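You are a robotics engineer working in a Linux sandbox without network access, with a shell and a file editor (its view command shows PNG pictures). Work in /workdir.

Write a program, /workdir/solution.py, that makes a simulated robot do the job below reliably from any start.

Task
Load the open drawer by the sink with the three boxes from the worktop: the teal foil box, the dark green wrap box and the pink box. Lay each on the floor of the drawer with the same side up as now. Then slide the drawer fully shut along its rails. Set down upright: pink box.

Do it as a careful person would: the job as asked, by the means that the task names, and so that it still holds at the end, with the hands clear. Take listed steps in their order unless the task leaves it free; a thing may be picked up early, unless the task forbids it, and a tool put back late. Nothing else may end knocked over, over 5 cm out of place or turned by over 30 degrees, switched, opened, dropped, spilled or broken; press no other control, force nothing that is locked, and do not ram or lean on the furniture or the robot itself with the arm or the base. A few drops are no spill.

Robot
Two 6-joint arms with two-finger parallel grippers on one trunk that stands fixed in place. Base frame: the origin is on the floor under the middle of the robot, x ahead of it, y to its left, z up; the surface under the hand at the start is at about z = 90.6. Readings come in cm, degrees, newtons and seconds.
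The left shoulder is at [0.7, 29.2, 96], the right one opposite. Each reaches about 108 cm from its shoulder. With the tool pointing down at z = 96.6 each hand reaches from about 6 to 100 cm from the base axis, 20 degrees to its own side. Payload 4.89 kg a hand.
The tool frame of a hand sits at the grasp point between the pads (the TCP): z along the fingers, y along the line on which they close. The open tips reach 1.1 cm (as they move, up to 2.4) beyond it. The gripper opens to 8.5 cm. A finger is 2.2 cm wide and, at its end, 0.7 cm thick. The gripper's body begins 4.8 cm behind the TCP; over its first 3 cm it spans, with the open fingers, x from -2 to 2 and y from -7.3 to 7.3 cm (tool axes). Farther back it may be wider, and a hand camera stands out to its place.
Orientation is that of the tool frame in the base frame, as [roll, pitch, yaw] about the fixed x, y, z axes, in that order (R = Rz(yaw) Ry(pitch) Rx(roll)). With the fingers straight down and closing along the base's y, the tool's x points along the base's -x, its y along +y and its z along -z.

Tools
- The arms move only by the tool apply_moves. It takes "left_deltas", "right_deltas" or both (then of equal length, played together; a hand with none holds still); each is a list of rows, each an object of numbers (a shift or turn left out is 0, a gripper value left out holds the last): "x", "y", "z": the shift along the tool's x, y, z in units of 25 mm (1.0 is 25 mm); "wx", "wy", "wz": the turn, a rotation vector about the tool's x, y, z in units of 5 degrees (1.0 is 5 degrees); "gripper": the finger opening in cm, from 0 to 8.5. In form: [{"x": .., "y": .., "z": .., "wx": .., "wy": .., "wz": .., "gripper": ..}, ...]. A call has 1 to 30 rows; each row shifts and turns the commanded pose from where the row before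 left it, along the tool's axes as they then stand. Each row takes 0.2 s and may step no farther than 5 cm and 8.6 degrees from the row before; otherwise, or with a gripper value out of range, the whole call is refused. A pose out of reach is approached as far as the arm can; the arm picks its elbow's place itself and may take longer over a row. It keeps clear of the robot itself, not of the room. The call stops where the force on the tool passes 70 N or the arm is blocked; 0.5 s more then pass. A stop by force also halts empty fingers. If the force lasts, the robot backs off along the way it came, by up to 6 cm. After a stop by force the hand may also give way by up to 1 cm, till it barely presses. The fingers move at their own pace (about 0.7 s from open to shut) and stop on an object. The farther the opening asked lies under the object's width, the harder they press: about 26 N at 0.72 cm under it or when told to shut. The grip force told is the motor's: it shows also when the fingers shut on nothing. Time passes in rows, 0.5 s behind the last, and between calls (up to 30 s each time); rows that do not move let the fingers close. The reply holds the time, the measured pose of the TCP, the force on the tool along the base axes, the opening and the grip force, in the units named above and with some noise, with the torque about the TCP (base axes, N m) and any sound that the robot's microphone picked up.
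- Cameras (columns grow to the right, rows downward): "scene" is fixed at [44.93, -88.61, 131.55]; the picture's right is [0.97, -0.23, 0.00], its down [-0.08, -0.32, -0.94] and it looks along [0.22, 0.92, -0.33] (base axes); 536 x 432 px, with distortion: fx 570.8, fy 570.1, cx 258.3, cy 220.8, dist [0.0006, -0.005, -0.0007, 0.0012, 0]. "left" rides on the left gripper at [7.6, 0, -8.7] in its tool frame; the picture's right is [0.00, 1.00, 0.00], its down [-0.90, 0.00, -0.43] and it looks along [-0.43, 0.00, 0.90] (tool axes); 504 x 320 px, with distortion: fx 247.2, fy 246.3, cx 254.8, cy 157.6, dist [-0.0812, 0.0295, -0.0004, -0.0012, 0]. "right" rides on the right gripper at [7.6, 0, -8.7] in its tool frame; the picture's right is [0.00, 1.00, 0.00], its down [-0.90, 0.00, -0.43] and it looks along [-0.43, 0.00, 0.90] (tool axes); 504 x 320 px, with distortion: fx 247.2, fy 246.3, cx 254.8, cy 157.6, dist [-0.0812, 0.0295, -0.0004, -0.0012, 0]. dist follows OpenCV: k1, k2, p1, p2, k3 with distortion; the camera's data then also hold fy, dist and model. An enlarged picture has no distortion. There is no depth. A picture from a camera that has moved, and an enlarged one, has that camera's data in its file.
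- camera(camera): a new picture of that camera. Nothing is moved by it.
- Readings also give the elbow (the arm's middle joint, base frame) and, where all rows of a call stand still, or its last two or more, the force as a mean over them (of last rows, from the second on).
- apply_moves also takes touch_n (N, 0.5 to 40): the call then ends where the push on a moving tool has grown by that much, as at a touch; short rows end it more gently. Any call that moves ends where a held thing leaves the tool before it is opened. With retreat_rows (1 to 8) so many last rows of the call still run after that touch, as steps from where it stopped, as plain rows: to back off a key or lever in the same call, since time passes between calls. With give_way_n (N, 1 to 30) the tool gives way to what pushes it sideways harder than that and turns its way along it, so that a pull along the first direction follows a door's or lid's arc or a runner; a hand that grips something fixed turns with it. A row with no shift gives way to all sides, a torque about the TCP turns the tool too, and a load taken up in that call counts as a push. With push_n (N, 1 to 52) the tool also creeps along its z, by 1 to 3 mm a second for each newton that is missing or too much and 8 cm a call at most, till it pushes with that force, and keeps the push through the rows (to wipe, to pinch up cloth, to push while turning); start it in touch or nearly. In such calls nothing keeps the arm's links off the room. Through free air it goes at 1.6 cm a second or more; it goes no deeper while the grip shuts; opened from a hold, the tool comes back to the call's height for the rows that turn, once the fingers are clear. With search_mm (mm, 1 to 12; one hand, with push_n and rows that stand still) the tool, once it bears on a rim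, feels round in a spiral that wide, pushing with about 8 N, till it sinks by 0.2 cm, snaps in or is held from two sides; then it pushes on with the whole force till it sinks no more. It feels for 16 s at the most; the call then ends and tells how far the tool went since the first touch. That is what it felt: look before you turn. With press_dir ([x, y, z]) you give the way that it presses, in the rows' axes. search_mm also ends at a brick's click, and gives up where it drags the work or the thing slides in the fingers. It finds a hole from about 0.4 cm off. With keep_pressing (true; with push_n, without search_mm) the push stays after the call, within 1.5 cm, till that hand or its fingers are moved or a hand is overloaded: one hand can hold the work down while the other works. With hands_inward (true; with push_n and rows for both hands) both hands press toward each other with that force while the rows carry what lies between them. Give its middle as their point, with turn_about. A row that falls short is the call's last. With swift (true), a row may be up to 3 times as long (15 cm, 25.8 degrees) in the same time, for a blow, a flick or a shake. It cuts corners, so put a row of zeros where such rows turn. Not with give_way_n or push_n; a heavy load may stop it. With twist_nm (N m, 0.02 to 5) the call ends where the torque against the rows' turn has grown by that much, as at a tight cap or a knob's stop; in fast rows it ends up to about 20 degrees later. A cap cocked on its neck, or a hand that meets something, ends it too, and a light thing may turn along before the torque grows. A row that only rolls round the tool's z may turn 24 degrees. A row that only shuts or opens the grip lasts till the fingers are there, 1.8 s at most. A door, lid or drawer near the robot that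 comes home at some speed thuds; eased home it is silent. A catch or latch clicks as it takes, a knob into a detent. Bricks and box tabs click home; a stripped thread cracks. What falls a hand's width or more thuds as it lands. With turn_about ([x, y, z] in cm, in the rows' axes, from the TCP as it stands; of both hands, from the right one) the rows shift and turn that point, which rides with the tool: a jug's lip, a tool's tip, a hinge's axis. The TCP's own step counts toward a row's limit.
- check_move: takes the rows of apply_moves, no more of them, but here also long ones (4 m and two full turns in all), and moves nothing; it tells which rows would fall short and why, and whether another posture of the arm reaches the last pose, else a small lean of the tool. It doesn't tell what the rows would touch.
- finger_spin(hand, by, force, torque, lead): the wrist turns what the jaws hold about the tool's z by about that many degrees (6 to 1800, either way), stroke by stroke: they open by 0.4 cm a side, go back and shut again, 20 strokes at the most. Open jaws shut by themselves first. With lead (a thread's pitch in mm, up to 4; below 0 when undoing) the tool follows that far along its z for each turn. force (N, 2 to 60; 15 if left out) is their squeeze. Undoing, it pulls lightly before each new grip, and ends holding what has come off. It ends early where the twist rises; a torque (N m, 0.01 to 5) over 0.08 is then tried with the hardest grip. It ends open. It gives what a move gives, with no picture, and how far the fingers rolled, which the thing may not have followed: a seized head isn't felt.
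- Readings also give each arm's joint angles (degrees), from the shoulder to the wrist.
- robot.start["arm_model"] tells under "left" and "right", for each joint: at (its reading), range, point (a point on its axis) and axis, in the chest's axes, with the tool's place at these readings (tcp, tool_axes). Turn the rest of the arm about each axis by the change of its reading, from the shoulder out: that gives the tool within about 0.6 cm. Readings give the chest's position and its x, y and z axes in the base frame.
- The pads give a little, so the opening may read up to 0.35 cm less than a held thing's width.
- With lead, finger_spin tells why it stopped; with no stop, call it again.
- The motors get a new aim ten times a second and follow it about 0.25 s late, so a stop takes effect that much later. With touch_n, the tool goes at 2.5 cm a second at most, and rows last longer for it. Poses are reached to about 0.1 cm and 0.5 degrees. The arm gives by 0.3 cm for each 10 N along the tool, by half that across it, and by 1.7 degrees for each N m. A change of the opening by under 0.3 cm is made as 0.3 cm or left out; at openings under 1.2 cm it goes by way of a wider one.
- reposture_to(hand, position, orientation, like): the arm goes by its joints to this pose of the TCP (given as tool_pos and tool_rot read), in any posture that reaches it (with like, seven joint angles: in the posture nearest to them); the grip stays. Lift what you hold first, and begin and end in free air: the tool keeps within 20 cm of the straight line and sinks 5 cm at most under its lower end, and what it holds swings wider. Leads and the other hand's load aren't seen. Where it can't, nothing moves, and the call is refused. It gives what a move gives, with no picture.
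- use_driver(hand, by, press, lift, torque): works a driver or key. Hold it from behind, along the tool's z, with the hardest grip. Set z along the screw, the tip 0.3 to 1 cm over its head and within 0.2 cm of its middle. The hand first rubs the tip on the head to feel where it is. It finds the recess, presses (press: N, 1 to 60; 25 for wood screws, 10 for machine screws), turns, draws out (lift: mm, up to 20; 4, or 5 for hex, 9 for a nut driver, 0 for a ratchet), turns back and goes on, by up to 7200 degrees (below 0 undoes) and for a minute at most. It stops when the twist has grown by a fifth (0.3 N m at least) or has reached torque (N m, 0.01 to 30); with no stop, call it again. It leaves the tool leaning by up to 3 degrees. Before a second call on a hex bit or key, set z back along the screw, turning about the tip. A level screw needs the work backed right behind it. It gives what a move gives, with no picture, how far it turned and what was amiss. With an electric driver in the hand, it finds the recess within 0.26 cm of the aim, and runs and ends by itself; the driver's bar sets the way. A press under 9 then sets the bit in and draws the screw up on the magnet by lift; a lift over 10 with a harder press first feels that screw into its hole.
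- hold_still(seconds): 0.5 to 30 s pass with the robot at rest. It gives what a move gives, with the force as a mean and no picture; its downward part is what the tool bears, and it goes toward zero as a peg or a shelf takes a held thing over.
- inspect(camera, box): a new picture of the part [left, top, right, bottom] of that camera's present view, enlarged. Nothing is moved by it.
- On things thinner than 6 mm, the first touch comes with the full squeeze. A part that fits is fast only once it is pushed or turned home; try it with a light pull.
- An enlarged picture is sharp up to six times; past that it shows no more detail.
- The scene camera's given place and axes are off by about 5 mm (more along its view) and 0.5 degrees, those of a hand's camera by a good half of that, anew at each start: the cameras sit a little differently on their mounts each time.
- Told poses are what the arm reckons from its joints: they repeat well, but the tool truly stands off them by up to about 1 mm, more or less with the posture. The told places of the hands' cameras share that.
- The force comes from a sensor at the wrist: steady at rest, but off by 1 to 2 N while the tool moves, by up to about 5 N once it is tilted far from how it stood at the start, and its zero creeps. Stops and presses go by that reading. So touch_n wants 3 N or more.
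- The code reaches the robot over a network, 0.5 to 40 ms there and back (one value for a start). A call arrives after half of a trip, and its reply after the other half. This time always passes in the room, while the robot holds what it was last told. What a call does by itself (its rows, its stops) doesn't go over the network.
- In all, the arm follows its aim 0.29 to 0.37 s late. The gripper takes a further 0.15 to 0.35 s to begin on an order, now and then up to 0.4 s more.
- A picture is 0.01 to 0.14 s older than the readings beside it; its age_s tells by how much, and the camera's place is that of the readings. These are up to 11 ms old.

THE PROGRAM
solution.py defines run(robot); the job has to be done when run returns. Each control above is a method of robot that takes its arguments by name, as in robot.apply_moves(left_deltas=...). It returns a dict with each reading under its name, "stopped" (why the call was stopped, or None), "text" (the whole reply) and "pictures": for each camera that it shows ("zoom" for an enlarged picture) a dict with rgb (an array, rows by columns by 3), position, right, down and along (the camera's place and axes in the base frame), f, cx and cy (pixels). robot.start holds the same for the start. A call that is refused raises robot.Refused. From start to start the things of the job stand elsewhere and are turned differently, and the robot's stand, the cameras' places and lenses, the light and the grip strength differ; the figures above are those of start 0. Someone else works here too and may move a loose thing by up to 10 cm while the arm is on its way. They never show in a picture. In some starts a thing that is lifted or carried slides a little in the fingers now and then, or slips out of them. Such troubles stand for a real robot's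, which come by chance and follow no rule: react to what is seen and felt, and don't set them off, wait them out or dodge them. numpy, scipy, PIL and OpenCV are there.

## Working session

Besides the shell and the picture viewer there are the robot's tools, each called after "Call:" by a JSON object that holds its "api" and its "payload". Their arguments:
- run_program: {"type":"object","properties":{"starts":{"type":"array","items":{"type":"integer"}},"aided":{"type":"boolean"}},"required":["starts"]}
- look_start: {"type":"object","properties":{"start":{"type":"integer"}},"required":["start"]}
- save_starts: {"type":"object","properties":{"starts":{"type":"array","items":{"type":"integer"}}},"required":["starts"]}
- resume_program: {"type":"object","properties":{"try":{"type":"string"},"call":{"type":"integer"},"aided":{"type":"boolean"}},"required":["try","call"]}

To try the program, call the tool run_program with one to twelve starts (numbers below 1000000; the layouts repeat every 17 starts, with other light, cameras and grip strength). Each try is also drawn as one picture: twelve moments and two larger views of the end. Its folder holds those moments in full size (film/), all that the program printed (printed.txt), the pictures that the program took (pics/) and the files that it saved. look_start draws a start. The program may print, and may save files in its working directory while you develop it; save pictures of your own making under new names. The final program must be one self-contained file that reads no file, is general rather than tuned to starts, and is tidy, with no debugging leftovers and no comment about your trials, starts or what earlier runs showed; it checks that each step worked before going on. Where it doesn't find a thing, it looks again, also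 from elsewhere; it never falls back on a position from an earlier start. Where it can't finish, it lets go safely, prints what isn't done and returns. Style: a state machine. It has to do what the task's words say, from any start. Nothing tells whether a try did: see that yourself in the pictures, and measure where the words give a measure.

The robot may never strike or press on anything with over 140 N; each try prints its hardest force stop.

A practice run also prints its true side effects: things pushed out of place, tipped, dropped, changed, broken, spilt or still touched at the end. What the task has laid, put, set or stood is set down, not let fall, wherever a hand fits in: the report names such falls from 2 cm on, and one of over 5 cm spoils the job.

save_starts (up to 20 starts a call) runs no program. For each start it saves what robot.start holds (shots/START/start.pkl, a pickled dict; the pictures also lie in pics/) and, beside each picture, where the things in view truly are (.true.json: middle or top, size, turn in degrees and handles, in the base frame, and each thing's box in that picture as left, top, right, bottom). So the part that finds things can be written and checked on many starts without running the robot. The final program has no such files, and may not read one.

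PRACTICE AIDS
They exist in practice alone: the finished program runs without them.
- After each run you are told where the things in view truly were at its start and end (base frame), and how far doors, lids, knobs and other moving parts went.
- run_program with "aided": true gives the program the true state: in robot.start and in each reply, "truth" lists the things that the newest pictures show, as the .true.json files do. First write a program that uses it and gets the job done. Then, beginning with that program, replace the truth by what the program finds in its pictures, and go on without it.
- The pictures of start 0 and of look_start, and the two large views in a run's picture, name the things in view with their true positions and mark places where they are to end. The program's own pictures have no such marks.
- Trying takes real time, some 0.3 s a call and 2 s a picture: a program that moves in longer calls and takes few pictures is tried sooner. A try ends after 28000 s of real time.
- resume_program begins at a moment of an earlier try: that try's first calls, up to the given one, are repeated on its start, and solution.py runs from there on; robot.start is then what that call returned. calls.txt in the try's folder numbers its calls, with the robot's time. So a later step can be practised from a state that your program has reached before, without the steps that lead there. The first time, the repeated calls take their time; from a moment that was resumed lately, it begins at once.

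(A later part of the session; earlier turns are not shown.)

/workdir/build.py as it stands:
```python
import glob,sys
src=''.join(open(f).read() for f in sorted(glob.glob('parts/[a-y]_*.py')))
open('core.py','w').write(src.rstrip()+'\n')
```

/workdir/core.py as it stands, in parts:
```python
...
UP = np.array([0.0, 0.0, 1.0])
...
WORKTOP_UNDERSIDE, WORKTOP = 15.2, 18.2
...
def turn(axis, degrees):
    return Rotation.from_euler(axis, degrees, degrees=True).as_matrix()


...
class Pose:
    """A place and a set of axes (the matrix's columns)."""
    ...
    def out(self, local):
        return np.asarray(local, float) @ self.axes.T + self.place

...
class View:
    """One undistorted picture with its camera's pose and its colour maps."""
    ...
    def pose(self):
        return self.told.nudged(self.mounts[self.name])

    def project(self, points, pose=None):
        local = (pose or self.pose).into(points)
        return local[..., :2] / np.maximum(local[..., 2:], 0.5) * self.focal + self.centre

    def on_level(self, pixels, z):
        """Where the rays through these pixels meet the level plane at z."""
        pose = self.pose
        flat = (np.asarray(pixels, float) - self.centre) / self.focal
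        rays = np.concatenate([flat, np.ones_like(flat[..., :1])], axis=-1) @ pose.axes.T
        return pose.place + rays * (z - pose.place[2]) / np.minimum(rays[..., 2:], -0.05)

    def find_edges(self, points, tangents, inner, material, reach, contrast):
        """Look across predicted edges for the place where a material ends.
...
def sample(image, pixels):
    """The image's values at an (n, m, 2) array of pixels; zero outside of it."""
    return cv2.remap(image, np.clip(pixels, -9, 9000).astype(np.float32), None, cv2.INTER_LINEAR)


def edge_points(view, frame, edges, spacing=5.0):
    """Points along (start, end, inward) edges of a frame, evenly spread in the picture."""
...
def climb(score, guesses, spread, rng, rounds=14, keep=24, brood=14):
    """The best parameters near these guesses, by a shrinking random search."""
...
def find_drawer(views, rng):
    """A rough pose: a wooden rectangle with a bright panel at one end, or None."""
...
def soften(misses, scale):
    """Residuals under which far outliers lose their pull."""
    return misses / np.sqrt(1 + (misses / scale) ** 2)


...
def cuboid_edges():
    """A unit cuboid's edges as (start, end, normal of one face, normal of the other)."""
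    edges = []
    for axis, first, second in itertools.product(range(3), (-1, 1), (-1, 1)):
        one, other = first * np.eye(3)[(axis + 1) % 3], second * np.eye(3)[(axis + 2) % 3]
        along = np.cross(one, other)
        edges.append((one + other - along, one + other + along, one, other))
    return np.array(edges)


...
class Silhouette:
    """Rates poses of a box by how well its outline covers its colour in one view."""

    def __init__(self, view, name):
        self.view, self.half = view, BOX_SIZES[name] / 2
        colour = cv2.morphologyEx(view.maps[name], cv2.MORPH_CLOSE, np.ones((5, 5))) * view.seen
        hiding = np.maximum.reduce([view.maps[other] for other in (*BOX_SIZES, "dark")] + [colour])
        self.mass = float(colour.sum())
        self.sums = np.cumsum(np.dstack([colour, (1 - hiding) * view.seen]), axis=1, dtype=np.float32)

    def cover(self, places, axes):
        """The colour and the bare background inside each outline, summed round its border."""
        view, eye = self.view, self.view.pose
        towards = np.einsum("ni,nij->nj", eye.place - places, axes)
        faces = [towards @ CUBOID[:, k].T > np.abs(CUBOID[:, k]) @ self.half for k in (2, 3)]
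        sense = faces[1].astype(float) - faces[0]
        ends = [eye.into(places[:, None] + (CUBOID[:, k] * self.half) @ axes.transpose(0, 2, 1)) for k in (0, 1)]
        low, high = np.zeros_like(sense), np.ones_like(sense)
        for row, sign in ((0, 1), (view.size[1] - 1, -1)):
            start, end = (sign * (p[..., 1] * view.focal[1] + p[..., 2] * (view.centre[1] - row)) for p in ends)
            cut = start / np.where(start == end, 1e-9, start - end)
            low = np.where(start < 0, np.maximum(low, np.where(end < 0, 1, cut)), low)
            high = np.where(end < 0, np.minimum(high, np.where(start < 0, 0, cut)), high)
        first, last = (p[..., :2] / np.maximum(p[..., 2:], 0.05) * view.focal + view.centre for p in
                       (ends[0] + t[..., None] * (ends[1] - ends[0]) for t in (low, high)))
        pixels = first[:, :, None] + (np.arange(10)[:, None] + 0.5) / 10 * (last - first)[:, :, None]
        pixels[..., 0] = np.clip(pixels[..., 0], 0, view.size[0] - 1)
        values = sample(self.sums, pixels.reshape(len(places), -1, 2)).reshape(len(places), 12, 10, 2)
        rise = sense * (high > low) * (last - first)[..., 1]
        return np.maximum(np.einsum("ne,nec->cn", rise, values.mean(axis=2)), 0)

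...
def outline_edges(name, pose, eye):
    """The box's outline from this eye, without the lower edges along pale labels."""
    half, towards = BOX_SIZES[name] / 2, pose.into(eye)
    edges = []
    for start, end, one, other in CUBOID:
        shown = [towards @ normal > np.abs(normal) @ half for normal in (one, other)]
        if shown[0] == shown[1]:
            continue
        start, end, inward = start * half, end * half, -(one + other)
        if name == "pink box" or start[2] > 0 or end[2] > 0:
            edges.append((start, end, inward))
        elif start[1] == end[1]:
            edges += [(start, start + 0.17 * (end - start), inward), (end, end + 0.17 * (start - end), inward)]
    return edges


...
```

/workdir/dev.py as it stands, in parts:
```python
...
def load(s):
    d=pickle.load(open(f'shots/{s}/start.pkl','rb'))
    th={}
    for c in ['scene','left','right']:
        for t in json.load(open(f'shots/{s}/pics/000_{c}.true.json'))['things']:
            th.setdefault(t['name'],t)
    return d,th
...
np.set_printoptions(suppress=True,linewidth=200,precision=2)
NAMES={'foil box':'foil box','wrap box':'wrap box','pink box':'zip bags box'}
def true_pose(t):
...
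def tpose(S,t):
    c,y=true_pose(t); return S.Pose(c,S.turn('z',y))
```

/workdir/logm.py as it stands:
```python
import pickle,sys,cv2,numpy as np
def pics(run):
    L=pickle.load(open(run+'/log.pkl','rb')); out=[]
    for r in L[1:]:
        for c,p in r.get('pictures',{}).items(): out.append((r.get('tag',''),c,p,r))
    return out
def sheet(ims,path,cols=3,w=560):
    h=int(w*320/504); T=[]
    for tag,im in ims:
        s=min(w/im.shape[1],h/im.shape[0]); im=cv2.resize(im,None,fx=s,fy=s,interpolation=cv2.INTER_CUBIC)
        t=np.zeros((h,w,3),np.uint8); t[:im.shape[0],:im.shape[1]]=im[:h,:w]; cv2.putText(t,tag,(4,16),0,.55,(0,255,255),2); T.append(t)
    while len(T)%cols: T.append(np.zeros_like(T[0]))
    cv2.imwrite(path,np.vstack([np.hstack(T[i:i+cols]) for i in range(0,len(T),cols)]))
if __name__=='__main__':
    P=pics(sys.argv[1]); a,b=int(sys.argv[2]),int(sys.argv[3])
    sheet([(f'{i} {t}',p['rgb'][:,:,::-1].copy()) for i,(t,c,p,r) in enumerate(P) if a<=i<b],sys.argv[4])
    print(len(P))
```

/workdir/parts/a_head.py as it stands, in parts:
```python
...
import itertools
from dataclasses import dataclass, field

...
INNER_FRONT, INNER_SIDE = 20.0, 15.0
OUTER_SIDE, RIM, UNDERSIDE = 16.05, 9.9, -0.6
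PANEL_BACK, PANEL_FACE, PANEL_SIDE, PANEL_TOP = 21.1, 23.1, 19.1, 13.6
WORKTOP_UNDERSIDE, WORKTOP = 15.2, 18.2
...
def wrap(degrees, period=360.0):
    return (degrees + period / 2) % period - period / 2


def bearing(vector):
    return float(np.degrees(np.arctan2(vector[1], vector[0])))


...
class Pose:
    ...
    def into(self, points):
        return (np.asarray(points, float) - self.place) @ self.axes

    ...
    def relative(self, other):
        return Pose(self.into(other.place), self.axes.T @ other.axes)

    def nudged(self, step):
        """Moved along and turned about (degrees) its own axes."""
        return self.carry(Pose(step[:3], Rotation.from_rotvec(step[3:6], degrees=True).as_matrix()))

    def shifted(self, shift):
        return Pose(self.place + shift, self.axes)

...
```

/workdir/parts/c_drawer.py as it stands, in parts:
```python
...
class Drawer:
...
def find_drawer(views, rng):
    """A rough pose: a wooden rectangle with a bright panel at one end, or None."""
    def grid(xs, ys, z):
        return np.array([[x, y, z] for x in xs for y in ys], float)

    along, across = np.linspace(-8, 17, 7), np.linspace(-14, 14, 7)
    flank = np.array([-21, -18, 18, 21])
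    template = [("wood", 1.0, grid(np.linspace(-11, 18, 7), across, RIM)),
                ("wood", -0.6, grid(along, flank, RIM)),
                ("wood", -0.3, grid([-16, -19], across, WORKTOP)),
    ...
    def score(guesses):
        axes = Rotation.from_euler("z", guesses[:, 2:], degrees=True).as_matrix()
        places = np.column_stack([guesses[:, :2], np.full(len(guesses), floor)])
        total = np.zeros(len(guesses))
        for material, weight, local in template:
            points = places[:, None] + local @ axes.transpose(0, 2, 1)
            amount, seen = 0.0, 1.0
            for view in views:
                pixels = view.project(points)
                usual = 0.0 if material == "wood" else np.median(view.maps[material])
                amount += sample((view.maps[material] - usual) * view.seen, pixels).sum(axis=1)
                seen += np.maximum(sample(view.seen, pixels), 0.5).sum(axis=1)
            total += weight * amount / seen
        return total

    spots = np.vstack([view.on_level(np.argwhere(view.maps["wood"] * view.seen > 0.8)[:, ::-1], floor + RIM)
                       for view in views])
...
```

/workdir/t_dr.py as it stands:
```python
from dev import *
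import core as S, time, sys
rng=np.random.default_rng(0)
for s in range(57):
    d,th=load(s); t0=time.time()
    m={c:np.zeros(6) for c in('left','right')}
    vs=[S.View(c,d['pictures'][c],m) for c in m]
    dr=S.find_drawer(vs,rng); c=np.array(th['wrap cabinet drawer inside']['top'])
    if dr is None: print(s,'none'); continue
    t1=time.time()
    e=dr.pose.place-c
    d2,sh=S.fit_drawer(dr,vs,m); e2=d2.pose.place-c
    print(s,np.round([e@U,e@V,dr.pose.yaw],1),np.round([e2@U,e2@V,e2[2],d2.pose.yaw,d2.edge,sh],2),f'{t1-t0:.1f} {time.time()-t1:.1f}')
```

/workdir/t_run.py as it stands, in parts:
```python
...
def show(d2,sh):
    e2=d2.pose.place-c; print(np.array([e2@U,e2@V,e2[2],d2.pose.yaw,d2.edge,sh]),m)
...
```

```bash
cd /workdir && python3 - <<'EOF'
import re
p='parts/c_drawer.py'; s=open(p).read()
s=s.replace('''            total += weight * amount / seen
        return total
''','''            total += weight * amount / seen
        opens_away = np.sum(axes[:, :, 0] * places, axis=1) > 0
        return total - opens_away
''')
s=s.replace('"""A rough pose: a wooden rectangle with a bright panel at one end, or None."""','"""A rough pose: a wooden rectangle with a bright panel at the robot\'s end, or None."""')
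open(p,'w').write(s)
EOF
cat > parts/e_bowl.py <<'EOF'
# ---------------------------------------------------------------- the bowl

BOWL_RADIUS, BOWL_HEIGHT = 7.0, 4.2


def find_bowl(views, drawer):
    """The middle of the bowl's round rim on the worktop, and how clearly it shows."""
    cell = 0.25
    xs, ys = np.arange(drawer.edge - 42, drawer.edge + 2, cell), np.arange(-42, 42, cell)
    level = drawer.pose.out(np.dstack([*np.meshgrid(xs, ys), np.full((len(ys), len(xs)), WORKTOP + BOWL_HEIGHT)]))
    offsets = np.arange(-32, 33) * cell
    spokes = offsets[None] + 1j * offsets[:, None]
    ring = (np.abs(np.abs(spokes) - (BOWL_RADIUS - 0.3)) < 0.5) * np.exp(2j * np.angle(spokes))
    ring /= np.abs(ring).sum()
    roundness = 0.0
    for view in views:
        pixels = view.project(level)
        light = cv2.GaussianBlur(sample(view.maps["light"], pixels), (0, 0), 0.8)
        slope = np.gradient(light, axis=1) + 1j * np.gradient(light, axis=0)
        usable = cv2.erode(sample(view.seen, pixels), np.ones((7, 7)))
        grain = usable * slope ** 2 / (np.abs(slope) ** 2 + 0.015 ** 2)
        roundness += sum(cv2.filter2D(part(grain), -1, part(ring), borderType=cv2.BORDER_CONSTANT)
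                         for part in (np.real, np.imag))
    best = np.unravel_index(np.argmax(roundness), roundness.shape)
    return level[best] - UP * BOWL_HEIGHT / 2, float(roundness[best])


EOF
python3 build.py; cat > t_bowl.py <<'EOF'
from dev import *
from logm import pics
import core as S, time
m={c:np.zeros(6) for c in('left','right','scene')}
P=pics('runs/003_start4'); d,th=load(4); c=np.array(th['wrap cabinet drawer inside']['top'])
dr=S.Drawer(S.Pose(c,S.turn('z',135)))
for ids in [(9,),(8,),(8,9),(20,),(10,)]:
    t0=time.time(); b,q=S.find_bowl([S.View(P[i][1],P[i][2],m) for i in ids],dr); print(ids,b,round(q,2),[t['centre'] for t in P[9][3]['truth'] if 'bowl' in t['name']],round(time.time()-t0,2))
for s in range(0,57,3):
    d,th=load(s); c=np.array(th['wrap cabinet drawer inside']['top']); dr=S.Drawer(S.Pose(c,S.turn('z',135)))
    b,q=S.find_bowl([S.View(n,d['pictures'][n],m) for n in ('right',)],dr); print(s,b-th['scrap bowl']['centre'] if 'scrap bowl' in th else None,round(q,2))
EOF
python3 t_bowl.py; python3 t_dr.py | awk '{print $0}' | sed -n '36,38p;53,55p'
python3 - <<'EOF'
import pickle
L=pickle.load(open('/workdir/runs/003_start4/log.pkl','rb'))
for r in L[1:]:
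    if 'right_force' in r: print(r['tag'],r['time'],r['right_tool_pos'],r['right_force'],r['right_torque'],r.get('right_mean force'),r['right_finger_gap'],r['stopped'],r.get('heard'))
EOF
```

```text
(9,) [ 81.83 -35.75  93.5 ] 0.61 [[81.7, -35.7, 93.5]] 0.04
(8,) [ 81.3  -33.81  93.5 ] 0.85 [[81.7, -35.7, 93.5]] 0.03
(8, 9) [ 81.3  -33.81  93.5 ] 1.32 [[81.7, -35.7, 93.5]] 0.05
(20,) [ 81.3  -33.81  93.5 ] 0.62 [[81.7, -35.7, 93.5]] 0.02
(10,) [ 75.11 -19.49  93.5 ] 0.32 [[81.7, -35.7, 93.5]] 0.02
0 [-0.24 -0.17  0.  ] 0.72
3 [-0.26 -0.9   0.  ] 0.69
6 [ 0.05 -0.94  0.  ] 0.46
9 [-1.09 -0.21  0.  ] 0.79
12 [-1.47  0.62  0.  ] 0.53
15 [-0.16 -0.44  0.  ] 0.7
18 [0.5  0.42 0.  ] 0.58
21 [-0.58 -0.05  0.  ] 0.64
24 None 0.75
27 [ 0.36 -0.27  0.  ] 0.64
30 [ 0.56 -0.07  0.  ] 0.71
33 None 0.65
36 [-0.55  0.23  0.  ] 0.73
39 None 0.65
42 [0.03 0.1  0.  ] 0.69
45 [-0.07 -0.35  0.  ] 0.7
48 [-0.09 -1.07  0.  ] 0.57
51 [-0.6  -0.17  0.  ] 0.73
54 [-0.09 -0.72  0.  ] 0.65
35 [ -1.1  -1.2 135.7] [ -0.39  -0.1   -0.15 135.15 -13.44   0.77] 0.3 0.1
36 [  0.8   0.1 133.8] [  0.    -0.01  -0.07 134.64 -13.42   0.94] 0.2 0.1
37 [ -1.1  -0.3 137.4] [ -0.58   0.27  -0.2  135.14 -13.52   0.96] 0.2 0.1
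52 [ -0.1  -0.9 136.3] [ -0.01  -0.32   0.57 134.67 -13.68   0.8 ] 0.2 0.1
53 [  1.3  -1.3 133.3] [ -0.13   0.1   -0.15 134.94 -13.52   0.99] 0.2 0.1
54 [  0.   -0.9 136.4] [  0.23   0.09   0.08 134.95 -13.69   0.85] 0.2 0.1
eye 3.7 [46.27, -31.68, 124.35] [-0.1, -0.6, -0.7] [0.1, -0.02, -0.01] [-0.19, -0.54, -0.4] 8.51 None None
drawer a 6.5 [57.74, -4.29, 114.01] [-1.5, -1.1, -1.2] [0.17, -0.18, -0.05] [-0.96, -0.05, -0.55] 8.51 None None
drawer b 10.2 [57.09, -3.56, 114.01] [-0.3, -0.4, -1.2] [0.06, -0.04, 0.01] [-0.05, -0.59, -1.06] 8.51 None None
drawer c 13.8 [53.54, -0.07, 113.97] [0.7, -0.7, -1.2] [0.06, 0.05, -0.03] [0.85, -0.57, -0.93] 8.51 None None
drawer c 17.3 [53.62, -0.04, 113.96] [0.0, -0.8, -0.6] [0.12, -0.01, -0.01] [-0.04, -0.89, -0.7] 8.51 None None
eye 19.3 [53.61, -0.03, 113.96] [0.1, -0.7, -0.6] [0.11, 0.0, 0.0] [0.08, -0.86, -0.69] 8.51 None None
eye 22.8 [74.66, -14.31, 119.69] [0.8, 0.0, -0.8] [-0.02, 0.1, -0.04] [0.89, -0.4, -0.54] 8.51 None None
hover 26.6 [75.49, -17.19, 107.88] [-0.1, -0.6, 0.0] [0.09, -0.02, 0.0] [-0.12, -0.48, -0.25] 7.52 None None
hover 28.1 [75.5, -17.18, 101.84] [-0.7, -0.6, 0.2] [0.09, -0.12, 0.0] [-0.08, -0.76, -0.36] 7.52 None None
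hover 29.5 [75.52, -17.24, 98.97] [-0.1, -1.2, -0.7] [0.17, -0.02, -0.01] [0.01, -0.91, -0.94] 7.52 None None
hover 30.9 [75.49, -17.22, 98.87] [-0.2, -1.0, -1.3] [0.14, -0.04, 0.01] [-0.1, -1.02, -1.18] 7.52 None None
hover 32.2 [75.49, -17.22, 98.88] [-0.3, -1.0, -1.4] [0.14, -0.06, 0.01] [-0.09, -1.03, -1.26] 7.52 None None
foil c 34.7 [75.49, -17.22, 94.51] [0.0, -0.9, -0.3] [0.13, 0.0, 0.01] None 7.52 None None
shut 37.2 [75.46, -17.24, 94.56] [-0.3, -1.6, -0.5] [0.21, -0.07, -0.03] [-0.47, -1.04, 0.19] 4.67 None None
still 38.2 [75.46, -17.24, 94.56] [-1.1, -1.5, -0.5] [0.05, -0.07, 0.0] [-1.12, -1.25, -0.17] 4.67 None None
lift 40.0 [75.47, -17.21, 97.42] [0.2, -0.8, -3.8] [-0.03, 0.13, -0.02] [0.07, -0.74, -3.49] 4.67 None None
still 41.5 [75.47, -17.21, 97.42] [0.3, -0.6, -3.7] [-0.06, 0.15, -0.01] [0.21, -0.77, -3.84] 4.67 None None
still 47.1 [75.47, -17.21, 97.41] [0.2, -0.7, -3.7] [-0.06, 0.13, -0.01] [0.21, -0.78, -3.84] 4.67 None None
out 48.7 [71.24, -12.91, 97.54] [0.1, -1.0, -3.4] [0.0, 0.11, -0.01] [-0.23, -0.46, -3.11] 4.67 None None
out 50.8 [59.23, -5.7, 97.49] [0.1, -1.1, -3.2] [0.03, 0.11, 0.0] [-0.32, -1.08, -2.99] 4.67 None None
over 54.5 [46.76, -3.16, 97.45] [0.3, -0.3, -2.1] [0.16, 0.17, 0.0] [-0.02, -0.63, -2.43] 4.67 None None
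eye 56.4 [46.77, -3.16, 97.45] [0.3, -0.6, -2.2] [0.22, 0.16, 0.0] [0.2, -0.46, -2.13] 4.67 None None
in 65.1 [46.73, -3.18, 78.01] [-0.4, -0.9, -2.9] [0.25, 0.06, 0.0] None 4.67 None None
down 67.4 [46.77, -3.16, 76.42] [-0.2, -0.9, -1.9] [0.11, -0.06, -0.02] None 4.67 stopped in row 9 (right hand): the force on the tool changed by as much as was asked; the commanded pose now lies on the row's line, as far along as the tool got None
open 68.8 [46.78, -3.16, 76.43] [0.0, -1.1, 0.4] [0.15, -0.03, -0.02] [-0.19, -0.93, -0.29] 6.23 None None
up 71.9 [46.74, -3.04, 105.02] [-0.6, -0.8, -0.9] [0.11, -0.1, -0.02] [-0.87, -1.02, -0.4] 6.23 None None
drawer a 73.8 [57.71, -4.28, 114.0] [-1.6, -0.7, -0.8] [0.09, -0.21, -0.04] [-1.29, -0.82, -0.32] 6.19 None None
pre 76.7 [37.1, 16.27, 98.83] [0.3, 0.1, -0.4] [-0.02, 0.01, -0.04] [0.39, 0.05, -0.47] 0.0 None None
pre2 79.1 [37.23, 16.38, 78.76] [1.4, -0.5, -0.8] [0.03, 0.15, -0.04] [1.33, -0.05, -1.07] 0.0 None None
touch 81.4 [39.41, 14.01, 78.76] [0.7, -0.3, 0.0] [0.02, 0.07, -0.05] None 0.0 stopped in row 9 (right hand): the force on the tool changed by as much as was asked; the commanded pose now lies on the row's line, as far along as the tool got None
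push 86.9 [54.75, -1.25, 78.86] [-1.0, 1.4, -0.2] [0.09, 0.19, -0.06] [-1.03, 1.52, -0.87] 0.0 None None
push 91.0 [64.76, -11.26, 78.93] [-1.7, 2.0, -0.4] [0.03, 0.07, -0.04] [-1.22, 1.77, -0.73] 0.0 None None
home 94.6 [67.02, -13.54, 78.73] [0.8, 0.4, -0.7] [0.07, 0.16, -0.04] None 0.0 stopped in row 15 (right hand): the force on the tool changed by as much as was asked; the commanded pose now lies on the row's line, as far along as the tool got click
back 96.1 [61.91, -8.42, 78.88] [0.7, -0.5, -0.4] [0.06, 0.04, -0.03] [0.69, -0.5, -0.4] 0.0 None None
drawer a 99.1 [59.15, -5.79, 114.04] [-0.9, -0.6, -0.9] [0.11, -0.12, -0.03] [-1.51, -0.62, 0.03] 0.0 None None
```

```bash
cd /workdir && cat > parts/d_box.py <<'EOF'
# ---------------------------------------------------------------- the boxes

def cuboid_edges():
    """A unit cuboid's edges as (start, end, normal of one face, normal of the other)."""
    edges = []
    for axis, first, second in itertools.product(range(3), (-1, 1), (-1, 1)):
        one, other = first * np.eye(3)[(axis + 1) % 3], second * np.eye(3)[(axis + 2) % 3]
        along = np.cross(one, other)
        edges.append((one + other - along, one + other + along, one, other))
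    return np.array(edges)


CUBOID = cuboid_edges()
BEVEL = 0.12    # the rounded edges make a box look smaller by this much on every side

# How far a box may be from a guess: along its x, y, z and about them.
RESTING = np.array([5.0, 5.0, 0.08, 0.2, 0.2, 15.0])
GRIPPED = np.array([4.0, 0.15, 1.5, 0.7, 8.0, 1.0])
ADRIFT = np.array([5.0, 3.0, 3.0, 15.0, 15.0, 15.0])


class Silhouette:
    """Rates poses of a box by how well its outline covers its colour in one view."""
    NODES, WEIGHTS = np.polynomial.legendre.leggauss(18)

    def __init__(self, view, name):
        self.view, self.eye, self.half = view, view.pose, BOX_SIZES[name] / 2 - BEVEL
        colour = cv2.morphologyEx(view.maps[name], cv2.MORPH_CLOSE, np.ones((5, 5))) * view.seen
        hiding = np.maximum.reduce([view.maps[other] for other in (*BOX_SIZES, "dark")] + [colour])
        self.mass = float(colour.sum())
        self.sums = np.cumsum(np.dstack([colour, (1 - hiding) * view.seen]), axis=1, dtype=np.float32)

    def cover(self, places, axes):
        """The colour and the bare background inside each outline, summed round its border."""
        view, eye = self.view, self.eye
        towards = np.einsum("ni,nij->nj", eye.place - places, axes)
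        faces = [towards @ CUBOID[:, k].T > np.abs(CUBOID[:, k]) @ self.half for k in (2, 3)]
        sense = faces[1].astype(float) - faces[0]
        outline = np.argsort(-np.abs(sense), axis=1)[:, :6]
        sense = np.take_along_axis(sense, outline, axis=1)
        ends = [eye.into(places[:, None] + (CUBOID[outline, k] * self.half) @ axes.transpose(0, 2, 1))
                for k in (0, 1)]
        low, high = np.zeros_like(sense), np.ones_like(sense)
        for row, sign in ((0, 1), (view.size[1] - 1, -1)):
            start, end = (sign * (p[..., 1] * view.focal[1] + p[..., 2] * (view.centre[1] - row)) for p in ends)
            cut = start / np.where(start == end, 1e-9, start - end)
            low = np.where(start < 0, np.maximum(low, np.where(end < 0, 1, cut)), low)
            high = np.where(end < 0, np.minimum(high, np.where(start < 0, 0, cut)), high)
        first, last = (p[..., :2] / np.maximum(p[..., 2:], 0.05) * view.focal + view.centre for p in
                       (ends[0] + t[..., None] * (ends[1] - ends[0]) for t in (low, high)))
        pixels = first[:, :, None] + (self.NODES[:, None] + 1) / 2 * (last - first)[:, :, None]
        pixels[..., 0] = np.clip(pixels[..., 0], 0, view.size[0] - 1)
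        values = sample(self.sums, pixels.reshape(len(places), -1, 2)).reshape(len(places), 6, -1, 2)
        rise = sense * (high > low) * (last - first)[..., 1]
        return np.maximum(np.einsum("ne,nec->cn", rise, self.WEIGHTS @ values / 2), 0)

    def rate(self, places, axes):
        colour, bare = self.cover(places, axes)
        return colour / (self.mass + 0.6 * bare + 60)


def silhouettes(name, views):
    """The box's silhouettes in those views that show some of its colour."""
    shapes = [Silhouette(view, name) for view in views]
    return [shape for shape in shapes if shape.mass > 120]


def search_box(shapes, frame, guesses, spread, rng, rounds=16, pull=0.0):
    """The best pose near guesses of (x, y, z, roll, pitch, yaw) in a frame, and its rating.

    `pull` is the rating that a centimetre away from the frame's origin costs.
    """
    def poses(rows):
        return frame.out(rows[:, :3]), frame.axes @ Rotation.from_euler("xyz", rows[:, 3:], degrees=True).as_matrix()

    def score(rows):
        places, axes = poses(rows)
        rating = np.mean([shape.rate(places, axes) for shape in shapes], axis=0)
        return rating - pull * np.linalg.norm(rows[:, :3], axis=1)

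    best, rating = climb(score, guesses, np.array(spread, float), rng, rounds)
    places, axes = poses(best[None])
    return Pose(places[0], axes[0]), rating


def scatter_guesses(shapes, name, frame, z, rng, count=1500):
    """Level guesses at this height of a frame, wherever the box's colour shows."""
    spots = []
    for shape in shapes:
        pixels = np.argwhere(shape.view.maps[name] * shape.view.seen > 0.2)[:, ::-1]
        chosen = pixels[rng.integers(len(pixels), size=count // len(shapes))]
        spots.append(frame.into(shape.view.on_level(chosen, frame.place[2] + z)))
    spots = np.vstack(spots)
    spots[:, :2] += rng.normal(size=(len(spots), 2)) * 1.5
    return np.column_stack([spots[:, :2], np.tile([z, 0, 0], (len(spots), 1)), rng.uniform(0, 360, len(spots))])


def outline_edges(name, pose, eye):
    """The box's outline from this eye, without the lower edges along pale labels."""
    half, towards = BOX_SIZES[name] / 2 - BEVEL, pose.into(eye)
    edges = []
    for start, end, one, other in CUBOID:
        shown = [towards @ normal > np.abs(normal) @ half for normal in (one, other)]
        if shown[0] == shown[1]:
            continue
        start, end, inward = start * half, end * half, -(one + other)
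        if name == "pink box" or start[2] > 0 or end[2] > 0:
            edges.append((start, end, inward))
        elif start[1] == end[1]:
            edges += [(start, start + 0.17 * (end - start), inward), (end, end + 0.17 * (start - end), inward)]
    return edges


def fit_box(name, guess, views, slack, reaches=(6, 3, 2)):
    """Fit the box's outline to the edges in all views; gives the pose and the share of it found."""
    step = np.zeros(6)
    for reach in reaches:
        pose, marks, sought = guess.nudged(step), [], 0
        for view in views:
            edges = outline_edges(name, pose, view.pose.place)
            if not edges:
                continue
            nearness = np.clip(30 / np.linalg.norm(view.pose.place - pose.place), 1, 3)
            local, tangents, inner = edge_points(view, pose, edges, spacing=4 * nearness)
            found, pixels, normals, count = view.find_edges(
                pose.out(local), tangents, inner, name, round(reach * nearness), 0.3)
            marks.append((view, view.pose, local[found], pixels, normals / nearness))
            sought += count

        def misses(x):
            moved = guess.nudged(x)
            return np.concatenate([np.sum(normals * (view.project(moved.out(local), eye) - pixels), axis=1)
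                                   for view, eye, local, pixels, normals in marks])

        step = least_squares(lambda x: np.append(0.7 * soften(misses(x), reach / 3), x / slack), step, max_nfev=15).x
    return guess.nudged(step), np.sum(np.abs(misses(step)) < 1.3) / max(sought, 1)


@dataclass
class Sighting:
    pose: Pose
    rating: float   # how well its silhouette covers the box's colour
    share: float    # how much of its outline lies on edges

    @property
    def sure(self):
        return self.rating > 0.62 and self.share > 0.3


def sight_anywhere(name, views, drawer, rng):
    """The box lying on the worktop or on the drawer's floor, wherever it shows best; or None."""
    shapes = silhouettes(name, views)
    if not shapes:
        return None
    found = [search_box(shapes, drawer.pose, scatter_guesses(
        shapes, name, drawer.pose, level + BOX_SIZES[name][2] / 2, rng), [2, 2, 0, 0, 0, 6], rng)
        for level in (WORKTOP, 0.0)]
    pose, rating = max(found, key=lambda pair: pair[1])
    pose, share = fit_box(name, pose, views, RESTING)
    return Sighting(pose, rating, share)


def sight_near(name, views, guess, spread, slack, rng):
    """The box within about `spread` (x, y, z, roll, pitch, yaw) of a guess; or None."""
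    shapes = silhouettes(name, views)
    if not shapes:
        return None
    guesses = rng.normal(size=(900, 6)) * spread * rng.uniform(0.1, 1.3, (900, 1))
    pose, rating = search_box(shapes, guess, guesses, 0.4 * np.array(spread), rng, pull=0.001)
    pose, share = fit_box(name, pose, views, slack)
    return Sighting(pose, rating, share)


EOF
cat > parts/f_arms.py <<'EOF'
# ---------------------------------------------------------------- the arms

class Interrupted(Exception):
    """A move did not end as it was meant to."""


CAMERA_IN_TOOL = np.array([7.6, 0.0, -8.7])
MID_AZIMUTH = 195.0     # the wrist rolls about half a turn either way from here


def pointing(azimuth, lean=0.0):
    """Tool axes with the fingers down and the camera on the side of this azimuth.

    A positive lean brings the wrist over to the camera's side.
    """
    return turn("z", azimuth) @ turn("y", lean) @ turn("x", 180)


def aiming(eye, target, above_fingers):
    """The tool pose whose camera, at `eye`, sees the target so many degrees above the tool's z."""
    back = eye - target
    axes = pointing(bearing(back), np.degrees(np.arctan2(np.hypot(*back[:2]), back[2])) - above_fingers)
    return Pose(eye - axes @ CAMERA_IN_TOOL, axes)


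def between(first, last, share):
    """The pose part of the way between two, turning the way that the wrist can."""
    swing = wrap(last.yaw - MID_AZIMUTH) - wrap(first.yaw - MID_AZIMUTH)
    tilt = Rotation.from_matrix((turn("z", swing) @ first.axes).T @ last.axes).as_rotvec()
    return Pose(first.place + share * (last.place - first.place),
                turn("z", share * swing) @ first.axes @ Rotation.from_rotvec(share * tilt).as_matrix())


def angle_between(first, last):
    return float(np.degrees(Rotation.from_matrix(first.axes.T @ last.axes).magnitude()))


def rows_along(path, pace, eased):
    """Rows that lead through these poses, at most `pace` cm or 8 degrees each."""
    efforts = [max(np.linalg.norm(b.place - a.place) / pace,
                   16 * angle_between(a, between(a, b, 1 / 16)) / 8, 1e-3) for a, b in zip(path, path[1:])]
    marks = np.append(0, np.cumsum(efforts))
    count = int(np.ceil(marks[-1])) + 2 * eased
    speeds = np.minimum(1, 0.35 * np.minimum(1 + np.arange(count), count - np.arange(count))) if eased else np.ones(count)
    rows, here = [], path[0]
    for done in np.interp(np.cumsum(speeds) / speeds.sum() * marks[-1], marks, np.arange(len(path))):
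        leg = min(int(done), len(efforts) - 1)
        there = between(path[leg], path[leg + 1], done - leg)
        step, here = here.relative(there), there
        values = [*step.place / 2.5, *Rotation.from_matrix(step.axes).as_rotvec(degrees=True) / 5]
        rows.append(dict(zip(("x", "y", "z", "wx", "wy", "wz"), map(float, values))))
    return rows


class Arms:
    """Moves, readings and pictures of the two hands."""

    def __init__(self, robot):
        self.robot, self.readings = robot, dict(robot.start)
        self.mounts = {hand: np.zeros(6) for hand in ("left", "right")}
        self.clicked = False

    def tool(self, hand="right"):
        return Pose(np.array(self.readings[f"{hand}_tool_pos"], float),
                    turn("xyz", self.readings[f"{hand}_tool_rot"]))

    @property
    def gap(self):
        return self.readings["right_finger_gap"]

    def holds(self, width):
        return abs(self.gap - width) < 0.8 and self.readings["right_finger_force"] > 5

    def _play(self, hand, rows, **options):
        """Play rows; gives the reason of a stop, or None."""
        for first in range(0, len(rows), 30):
            reply = self.robot.apply_moves(**{f"{hand}_deltas": rows[first:first + 30]}, **options)
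            self.readings.update(reply)
            self.clicked |= "click" in str(reply.get("heard"))
            if reply["stopped"]:
                return reply["stopped"]
        return None

    def move(self, *path, hand="right", pace=4.0, opening=None):
        """Go through these poses in free air and come to rest in the last."""
        rows = rows_along([self.tool(hand), *path], pace, eased=True) + [{"x": 0.0}]
        if opening is not None:
            rows[0]["gripper"] = opening
        stop = self._play(hand, rows)
        if stop:
            raise Interrupted(stop)
        tool = self.tool(hand)
        if np.linalg.norm(tool.place - path[-1].place) > 1.0 or angle_between(tool, path[-1]) > 4:
            raise Interrupted(f"the {hand} hand fell short of its goal")

    def feel(self, goal, newtons, pace):
        """Go towards a pose until something is touched; tells whether it was."""
        stop = self._play("right", rows_along([self.tool(), goal], pace, eased=False), touch_n=newtons)
        if stop and "as much as was asked" not in stop:
            raise Interrupted(stop)
        return bool(stop)

    def grip(self, opening):
        self._play("right", [{"gripper": float(np.clip(opening, 0, 8.5))}])

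    def look(self, *hands):
        return [View(hand, self.robot.camera(camera=hand)["pictures"][hand], self.mounts) for hand in hands]


class Reach:
    """How far the right arm has to stretch for a tool pose, from the arm's model."""

    def __init__(self, start):
        model = start["arm_model"]["right"]
        points, axes = np.array(model["point"], float), np.array(model["axis"], float)

        def across(first, last, axis):
            return np.linalg.norm(np.cross(points[last] - points[first], axes[axis]))

        self.base = points[0] @ np.array(start["chest axes"], float) + start["chest position"]
        self.span = across(1, 3, 1) + across(3, 4, 1)
        self.aside = (points[5] - points[0]) @ axes[1]
        self.knuckle = across(5, 6, 6)
        self.hand = (np.array(model["tcp"]) - points[5]) @ axes[6]

    def allows(self, tool):
        wrist = tool.out([0, 0, -self.hand]) - self.base
        heading = np.arctan2(wrist[1], wrist[0]) - np.arcsin(min(self.aside / np.hypot(*wrist[:2]), 1))
        normal = np.array([-np.sin(heading), np.cos(heading), 0])
        outward = np.cross(tool.axes[:, 2], normal)
        forearm_end = wrist - self.aside * normal - self.knuckle * outward / np.linalg.norm(outward)
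        return np.linalg.norm(forearm_end) < 0.98 * self.span


EOF
cat > parts/g_plan.py <<'EOF'
# ---------------------------------------------------------------- planning

GRIP_DEPTH = 1.8        # of the TCP under a box's top
HOVER = 5.5             # over a grasp: the fingertips are then clear of the box
CARRY_HEIGHT = 2.0      # of a box's foot over the worktop


@dataclass
class Solid:
    """A cuboid, widened by `radius` in its own x and y."""
    pose: Pose
    half: np.ndarray
    radius: float = 0.0

    def distance(self, points):
        beyond = np.abs(self.pose.into(points)) - self.half
        sideways = np.linalg.norm(np.maximum(beyond[..., :2], 0), axis=-1) - self.radius
        return np.hypot(np.maximum(sideways, 0), np.maximum(beyond[..., 2], 0))


def clearance(points, solids):
    return min([float(solid.distance(points).min()) for solid in solids], default=99.0)


def furniture(drawer):
    """The worktop and the drawer's floor, walls and panel."""
    def block(low, high):
        low, high = np.array(low, float), np.array(high, float)
        return Solid(Pose(drawer.pose.out((low + high) / 2), drawer.pose.axes), np.abs(high - low) / 2)

    return [block((drawer.edge - 60, -150, WORKTOP_UNDERSIDE), (drawer.edge, 150, WORKTOP)),
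            block((drawer.edge - 60, -150, -20), (-INNER_FRONT, 150, WORKTOP)),
            block((-INNER_FRONT, -OUTER_SIDE, -5), (PANEL_BACK, OUTER_SIDE, 0)),
            block((INNER_FRONT, -OUTER_SIDE, 0), (PANEL_BACK, OUTER_SIDE, RIM)),
            block((PANEL_BACK, -PANEL_SIDE, -5), (PANEL_FACE, PANEL_SIDE, PANEL_TOP)),
            *(block((-INNER_FRONT, side * INNER_SIDE, 0), (PANEL_BACK, side * OUTER_SIDE, RIM)) for side in (-1, 1))]


def box_points(name):
    """Points along a box's edges, in its own frame."""
    shares = np.linspace(0, 1, 17)[:, None, None]
    return (CUBOID[:, 0] + shares * (CUBOID[:, 1] - CUBOID[:, 0])).reshape(-1, 3) * BOX_SIZES[name] / 2


def hand_points(opening):
    """Points on the fingers, the gripper's body and its camera, in the tool's frame."""
    tip, pad = np.interp(opening, [0, 5, 7, 8.5], [2.4, 2.1, 1.6, 1.1]), opening / 2
    knuckle = np.interp(opening, [0, 8.5], [6.2, 7.3])
    profile = [(1.1, pad, tip), (1.1, pad + 0.7, tip), (1.1, pad + 1.0, tip - 1.8), (1.1, pad + 1.5, tip - 3.8),
               (1.5, pad + 2.4, -3.3), (2, knuckle, -5), (2, knuckle, -7.8), (2, 0, -4.8),
               (3.2, 3.2, -10), (3.2, 3.2, -14), (4.5, 0, -10), (4.5, 0, -14), (4, 4, -20)]
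    points = [(a * x, b * y, z) for x, y, z in profile for a in (-1, 0, 1) for b in (-1, 1)]
    return np.vstack([points, CAMERA_IN_TOOL + 1.5 * CUBOID[:, 0]])


def facing(pose, azimuth):
    """The same box with its x on the side of this azimuth."""
    return pose if abs(wrap(pose.yaw - azimuth)) <= 90 else Pose(pose.place, pose.axes @ turn("z", 180))


@dataclass
class Grasp:
    tool: Pose
    opening: float
    offset: float   # along the box from its middle
    lean: float

    @property
    def balanced(self):
        return abs(self.offset) <= 2.5 and self.lean == 0


def plan_grasp(name, box, solids, reach):
    """The grasp nearest to the box's middle for which there is room and reach; or None."""
    length, width, height = BOX_SIZES[name]
    best, least = None, np.inf
    for offset, lean, spare in itertools.product(
            np.arange(-(length // 2) + 1, length // 2), (0, 10, 20), (2.5, 1.4)):
        cost = abs(offset) + 0.3 * lean + (2.5 - spare)
        tool = box.carry(Pose(np.array([offset, 0, height / 2 - GRIP_DEPTH]), pointing(0, lean)))
        if cost >= least or not reach.allows(tool.shifted(UP * HOVER)):
            continue
        opening = min(width + spare, 8.5)
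        points = tool.out(np.vstack([hand_points(opening), hand_points(width)]))
        points = points + UP * np.arange(0, 20, 1.5)[:, None, None]
        room = clearance(points, solids)
        cost += 6 * max(0.8 - room, 0)
        if room > 0.15 and cost < least:
            best, least = Grasp(tool, opening, offset, lean), cost
    return best


def sweep(points, path, steps=10):
    """Where these points of a body pass on its way through the poses."""
    return np.vstack([between(a, b, share).out(points)
                      for a, b in zip(path, path[1:]) for share in np.linspace(0, 1, steps + 1)[1:]])


def passes(name, path, solids, room=1.0):
    """Whether a box keeps this room from every solid on its way, or as much as it has at first."""
    points = box_points(name)
    swept, first = sweep(points, path), path[0].out(points)
    return all(solid.distance(swept).min() > max(min(room, solid.distance(first).min() - 0.15), 0) - 1e-6
               and (solid.distance(swept).min() > 0 or solid.distance(first).min() < 0.15) for solid in solids)


def plan_slide(name, box, held, drawer, loose, reach):
    """A way along the worktop to a place where the box can be taken by its middle; or None."""
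    here, fixed = drawer.pose.into(box.place), furniture(drawer)
    places = [np.array([x, y, here[2]]) for x in drawer.edge - np.arange(6, 15, 1.5) for y in np.arange(-16, 16.1, 2)]
    for place in sorted(places, key=lambda p: np.abs(p - here).sum()):
        there = Pose(drawer.pose.out(place), box.axes)
        middle = there.carry(Pose(UP * (BOX_SIZES[name][2] / 2 - GRIP_DEPTH), pointing(0)))
        if (not reach.allows(middle.shifted(UP * 2 * HOVER))
                or clearance(there.out(box_points(name)), loose) < 2.8
                or clearance(there.carry(held_tool(held)).out(hand_points(8.5)), loose + fixed[:1]) < 0.2):
            continue
        for corner in ([place[0], here[1]], place[:2], [here[0], place[1]]):
            path = [box, Pose(drawer.pose.out([*corner, here[2]]), box.axes), there]
            if passes(name, path, loose):
                return path[1:]
    return None


def held_tool(held):
    """The tool's pose in the frame of the box that it holds."""
    return held.relative(Pose(np.zeros(3), np.eye(3)))


def plan_place(name, drawer, loose):
    """Where in the drawer the box goes: the long ones along its sides, the pink one between them."""
    length, width, height = BOX_SIZES[name]
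    midway = (drawer.edge + INNER_FRONT) / 2
    wished = {"foil box": 7.3, "wrap box": -7.3, "pink box": 0.0}[name]
    play = max((INNER_FRONT - drawer.edge - length) / 2 - 2, 0)
    tool = Pose(UP * (height / 2 - GRIP_DEPTH), pointing(0))
    points = np.vstack([box_points(name), tool.out(hand_points(width + 1.0))])

    def worth(spot):
        room = clearance(drawer.pose.out(points + [*spot, height / 2]), loose)
        return 30 * min(room, 0.6) - abs(spot[0] - midway) - abs(spot[1] - wished)

    spots = itertools.product(midway + np.unique(np.linspace(-play, play, 7)), np.linspace(-7.3, 7.3, 37))
    return Pose(drawer.pose.out([*max(spots, key=worth), height / 2]), drawer.pose.axes)


def plan_carry(name, box, place, drawer, loose):
    """A low way from the worktop to above a place, with the box's middle never over the bare floor."""
    here, there = drawer.pose.into(box.place), drawer.pose.into(place.place)
    front, lane = max(here[0], drawer.edge - 7), np.clip(here[1], -9, 9)
    for height, corners, (begin, end) in itertools.product(
            (CARRY_HEIGHT, BOWL_HEIGHT + 1.5, 10.0),
            ([(here[0], lane)], [(front, lane)], [(front, here[1]), (front, lane)]),
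            ((0.05, 0.55), (0.25, 0.75), (0.5, 1.0))):
        z = WORKTOP + height + BOX_SIZES[name][2] / 2
        path = [Pose(drawer.pose.out([*spot, z]), box.axes) for spot in (here[:2], *corners)]
        last = Pose(drawer.pose.out([*there[:2], z]), place.axes)
        path += [Pose(between(path[-1], last, share).place, axes) for share, axes in
                 ((begin, box.axes), (end, place.axes), (1.0, place.axes))]
        if passes(name, path, loose):
            break
    return path


EOF
cat > parts/h_job.py <<'EOF'
# ---------------------------------------------------------------- the job

class State(Enum):
    SURVEY = auto()     # find the drawer and post the left camera
    CHOOSE = auto()     # pick the next box, or go on to shut the drawer
    FIND = auto()       # look for that box and for what lies around it
    GRASP = auto()      # go to it, looking on the way, and shut the fingers on it
    SLIDE = auto()      # pull it to where it can be taken by its middle
    CARRY = auto()      # lift it and bring it over the drawer
    LOWER = auto()      # set it down on the drawer's floor and let go
    CHECK = auto()      # see that all laid boxes lie as they should
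    SHUT = auto()       # push the drawer home
    RECOVER = auto()    # get the hand free after a step that went amiss
    GIVE_UP = auto()
    DONE = auto()


HANDLE = np.array([26.2, 0.0, 5.6])     # the middle of the drawer's handle, in its frame
FINGERS_TO_HANDLE = 1.8                 # from the TCP to the bar's middle when they touch
OVERHANG = 2.4                          # of the worktop over the shut drawer's face
MOST_FINDS, MOST_MISHAPS = 14, 12


class Job:
    def __init__(self, robot):
        self.arms, self.reach = Arms(robot), Reach(robot.start)
        self.start_views = [View(hand, robot.start["pictures"][hand], self.arms.mounts)
                            for hand in self.arms.mounts if hand in robot.start["pictures"]]
        self.rng = np.random.default_rng(0)
        self.drawer = None
        self.bowl = None
        self.boxes = {}         # where each box was last seen
        self.laid = set()
        self.name = None        # the box being worked on
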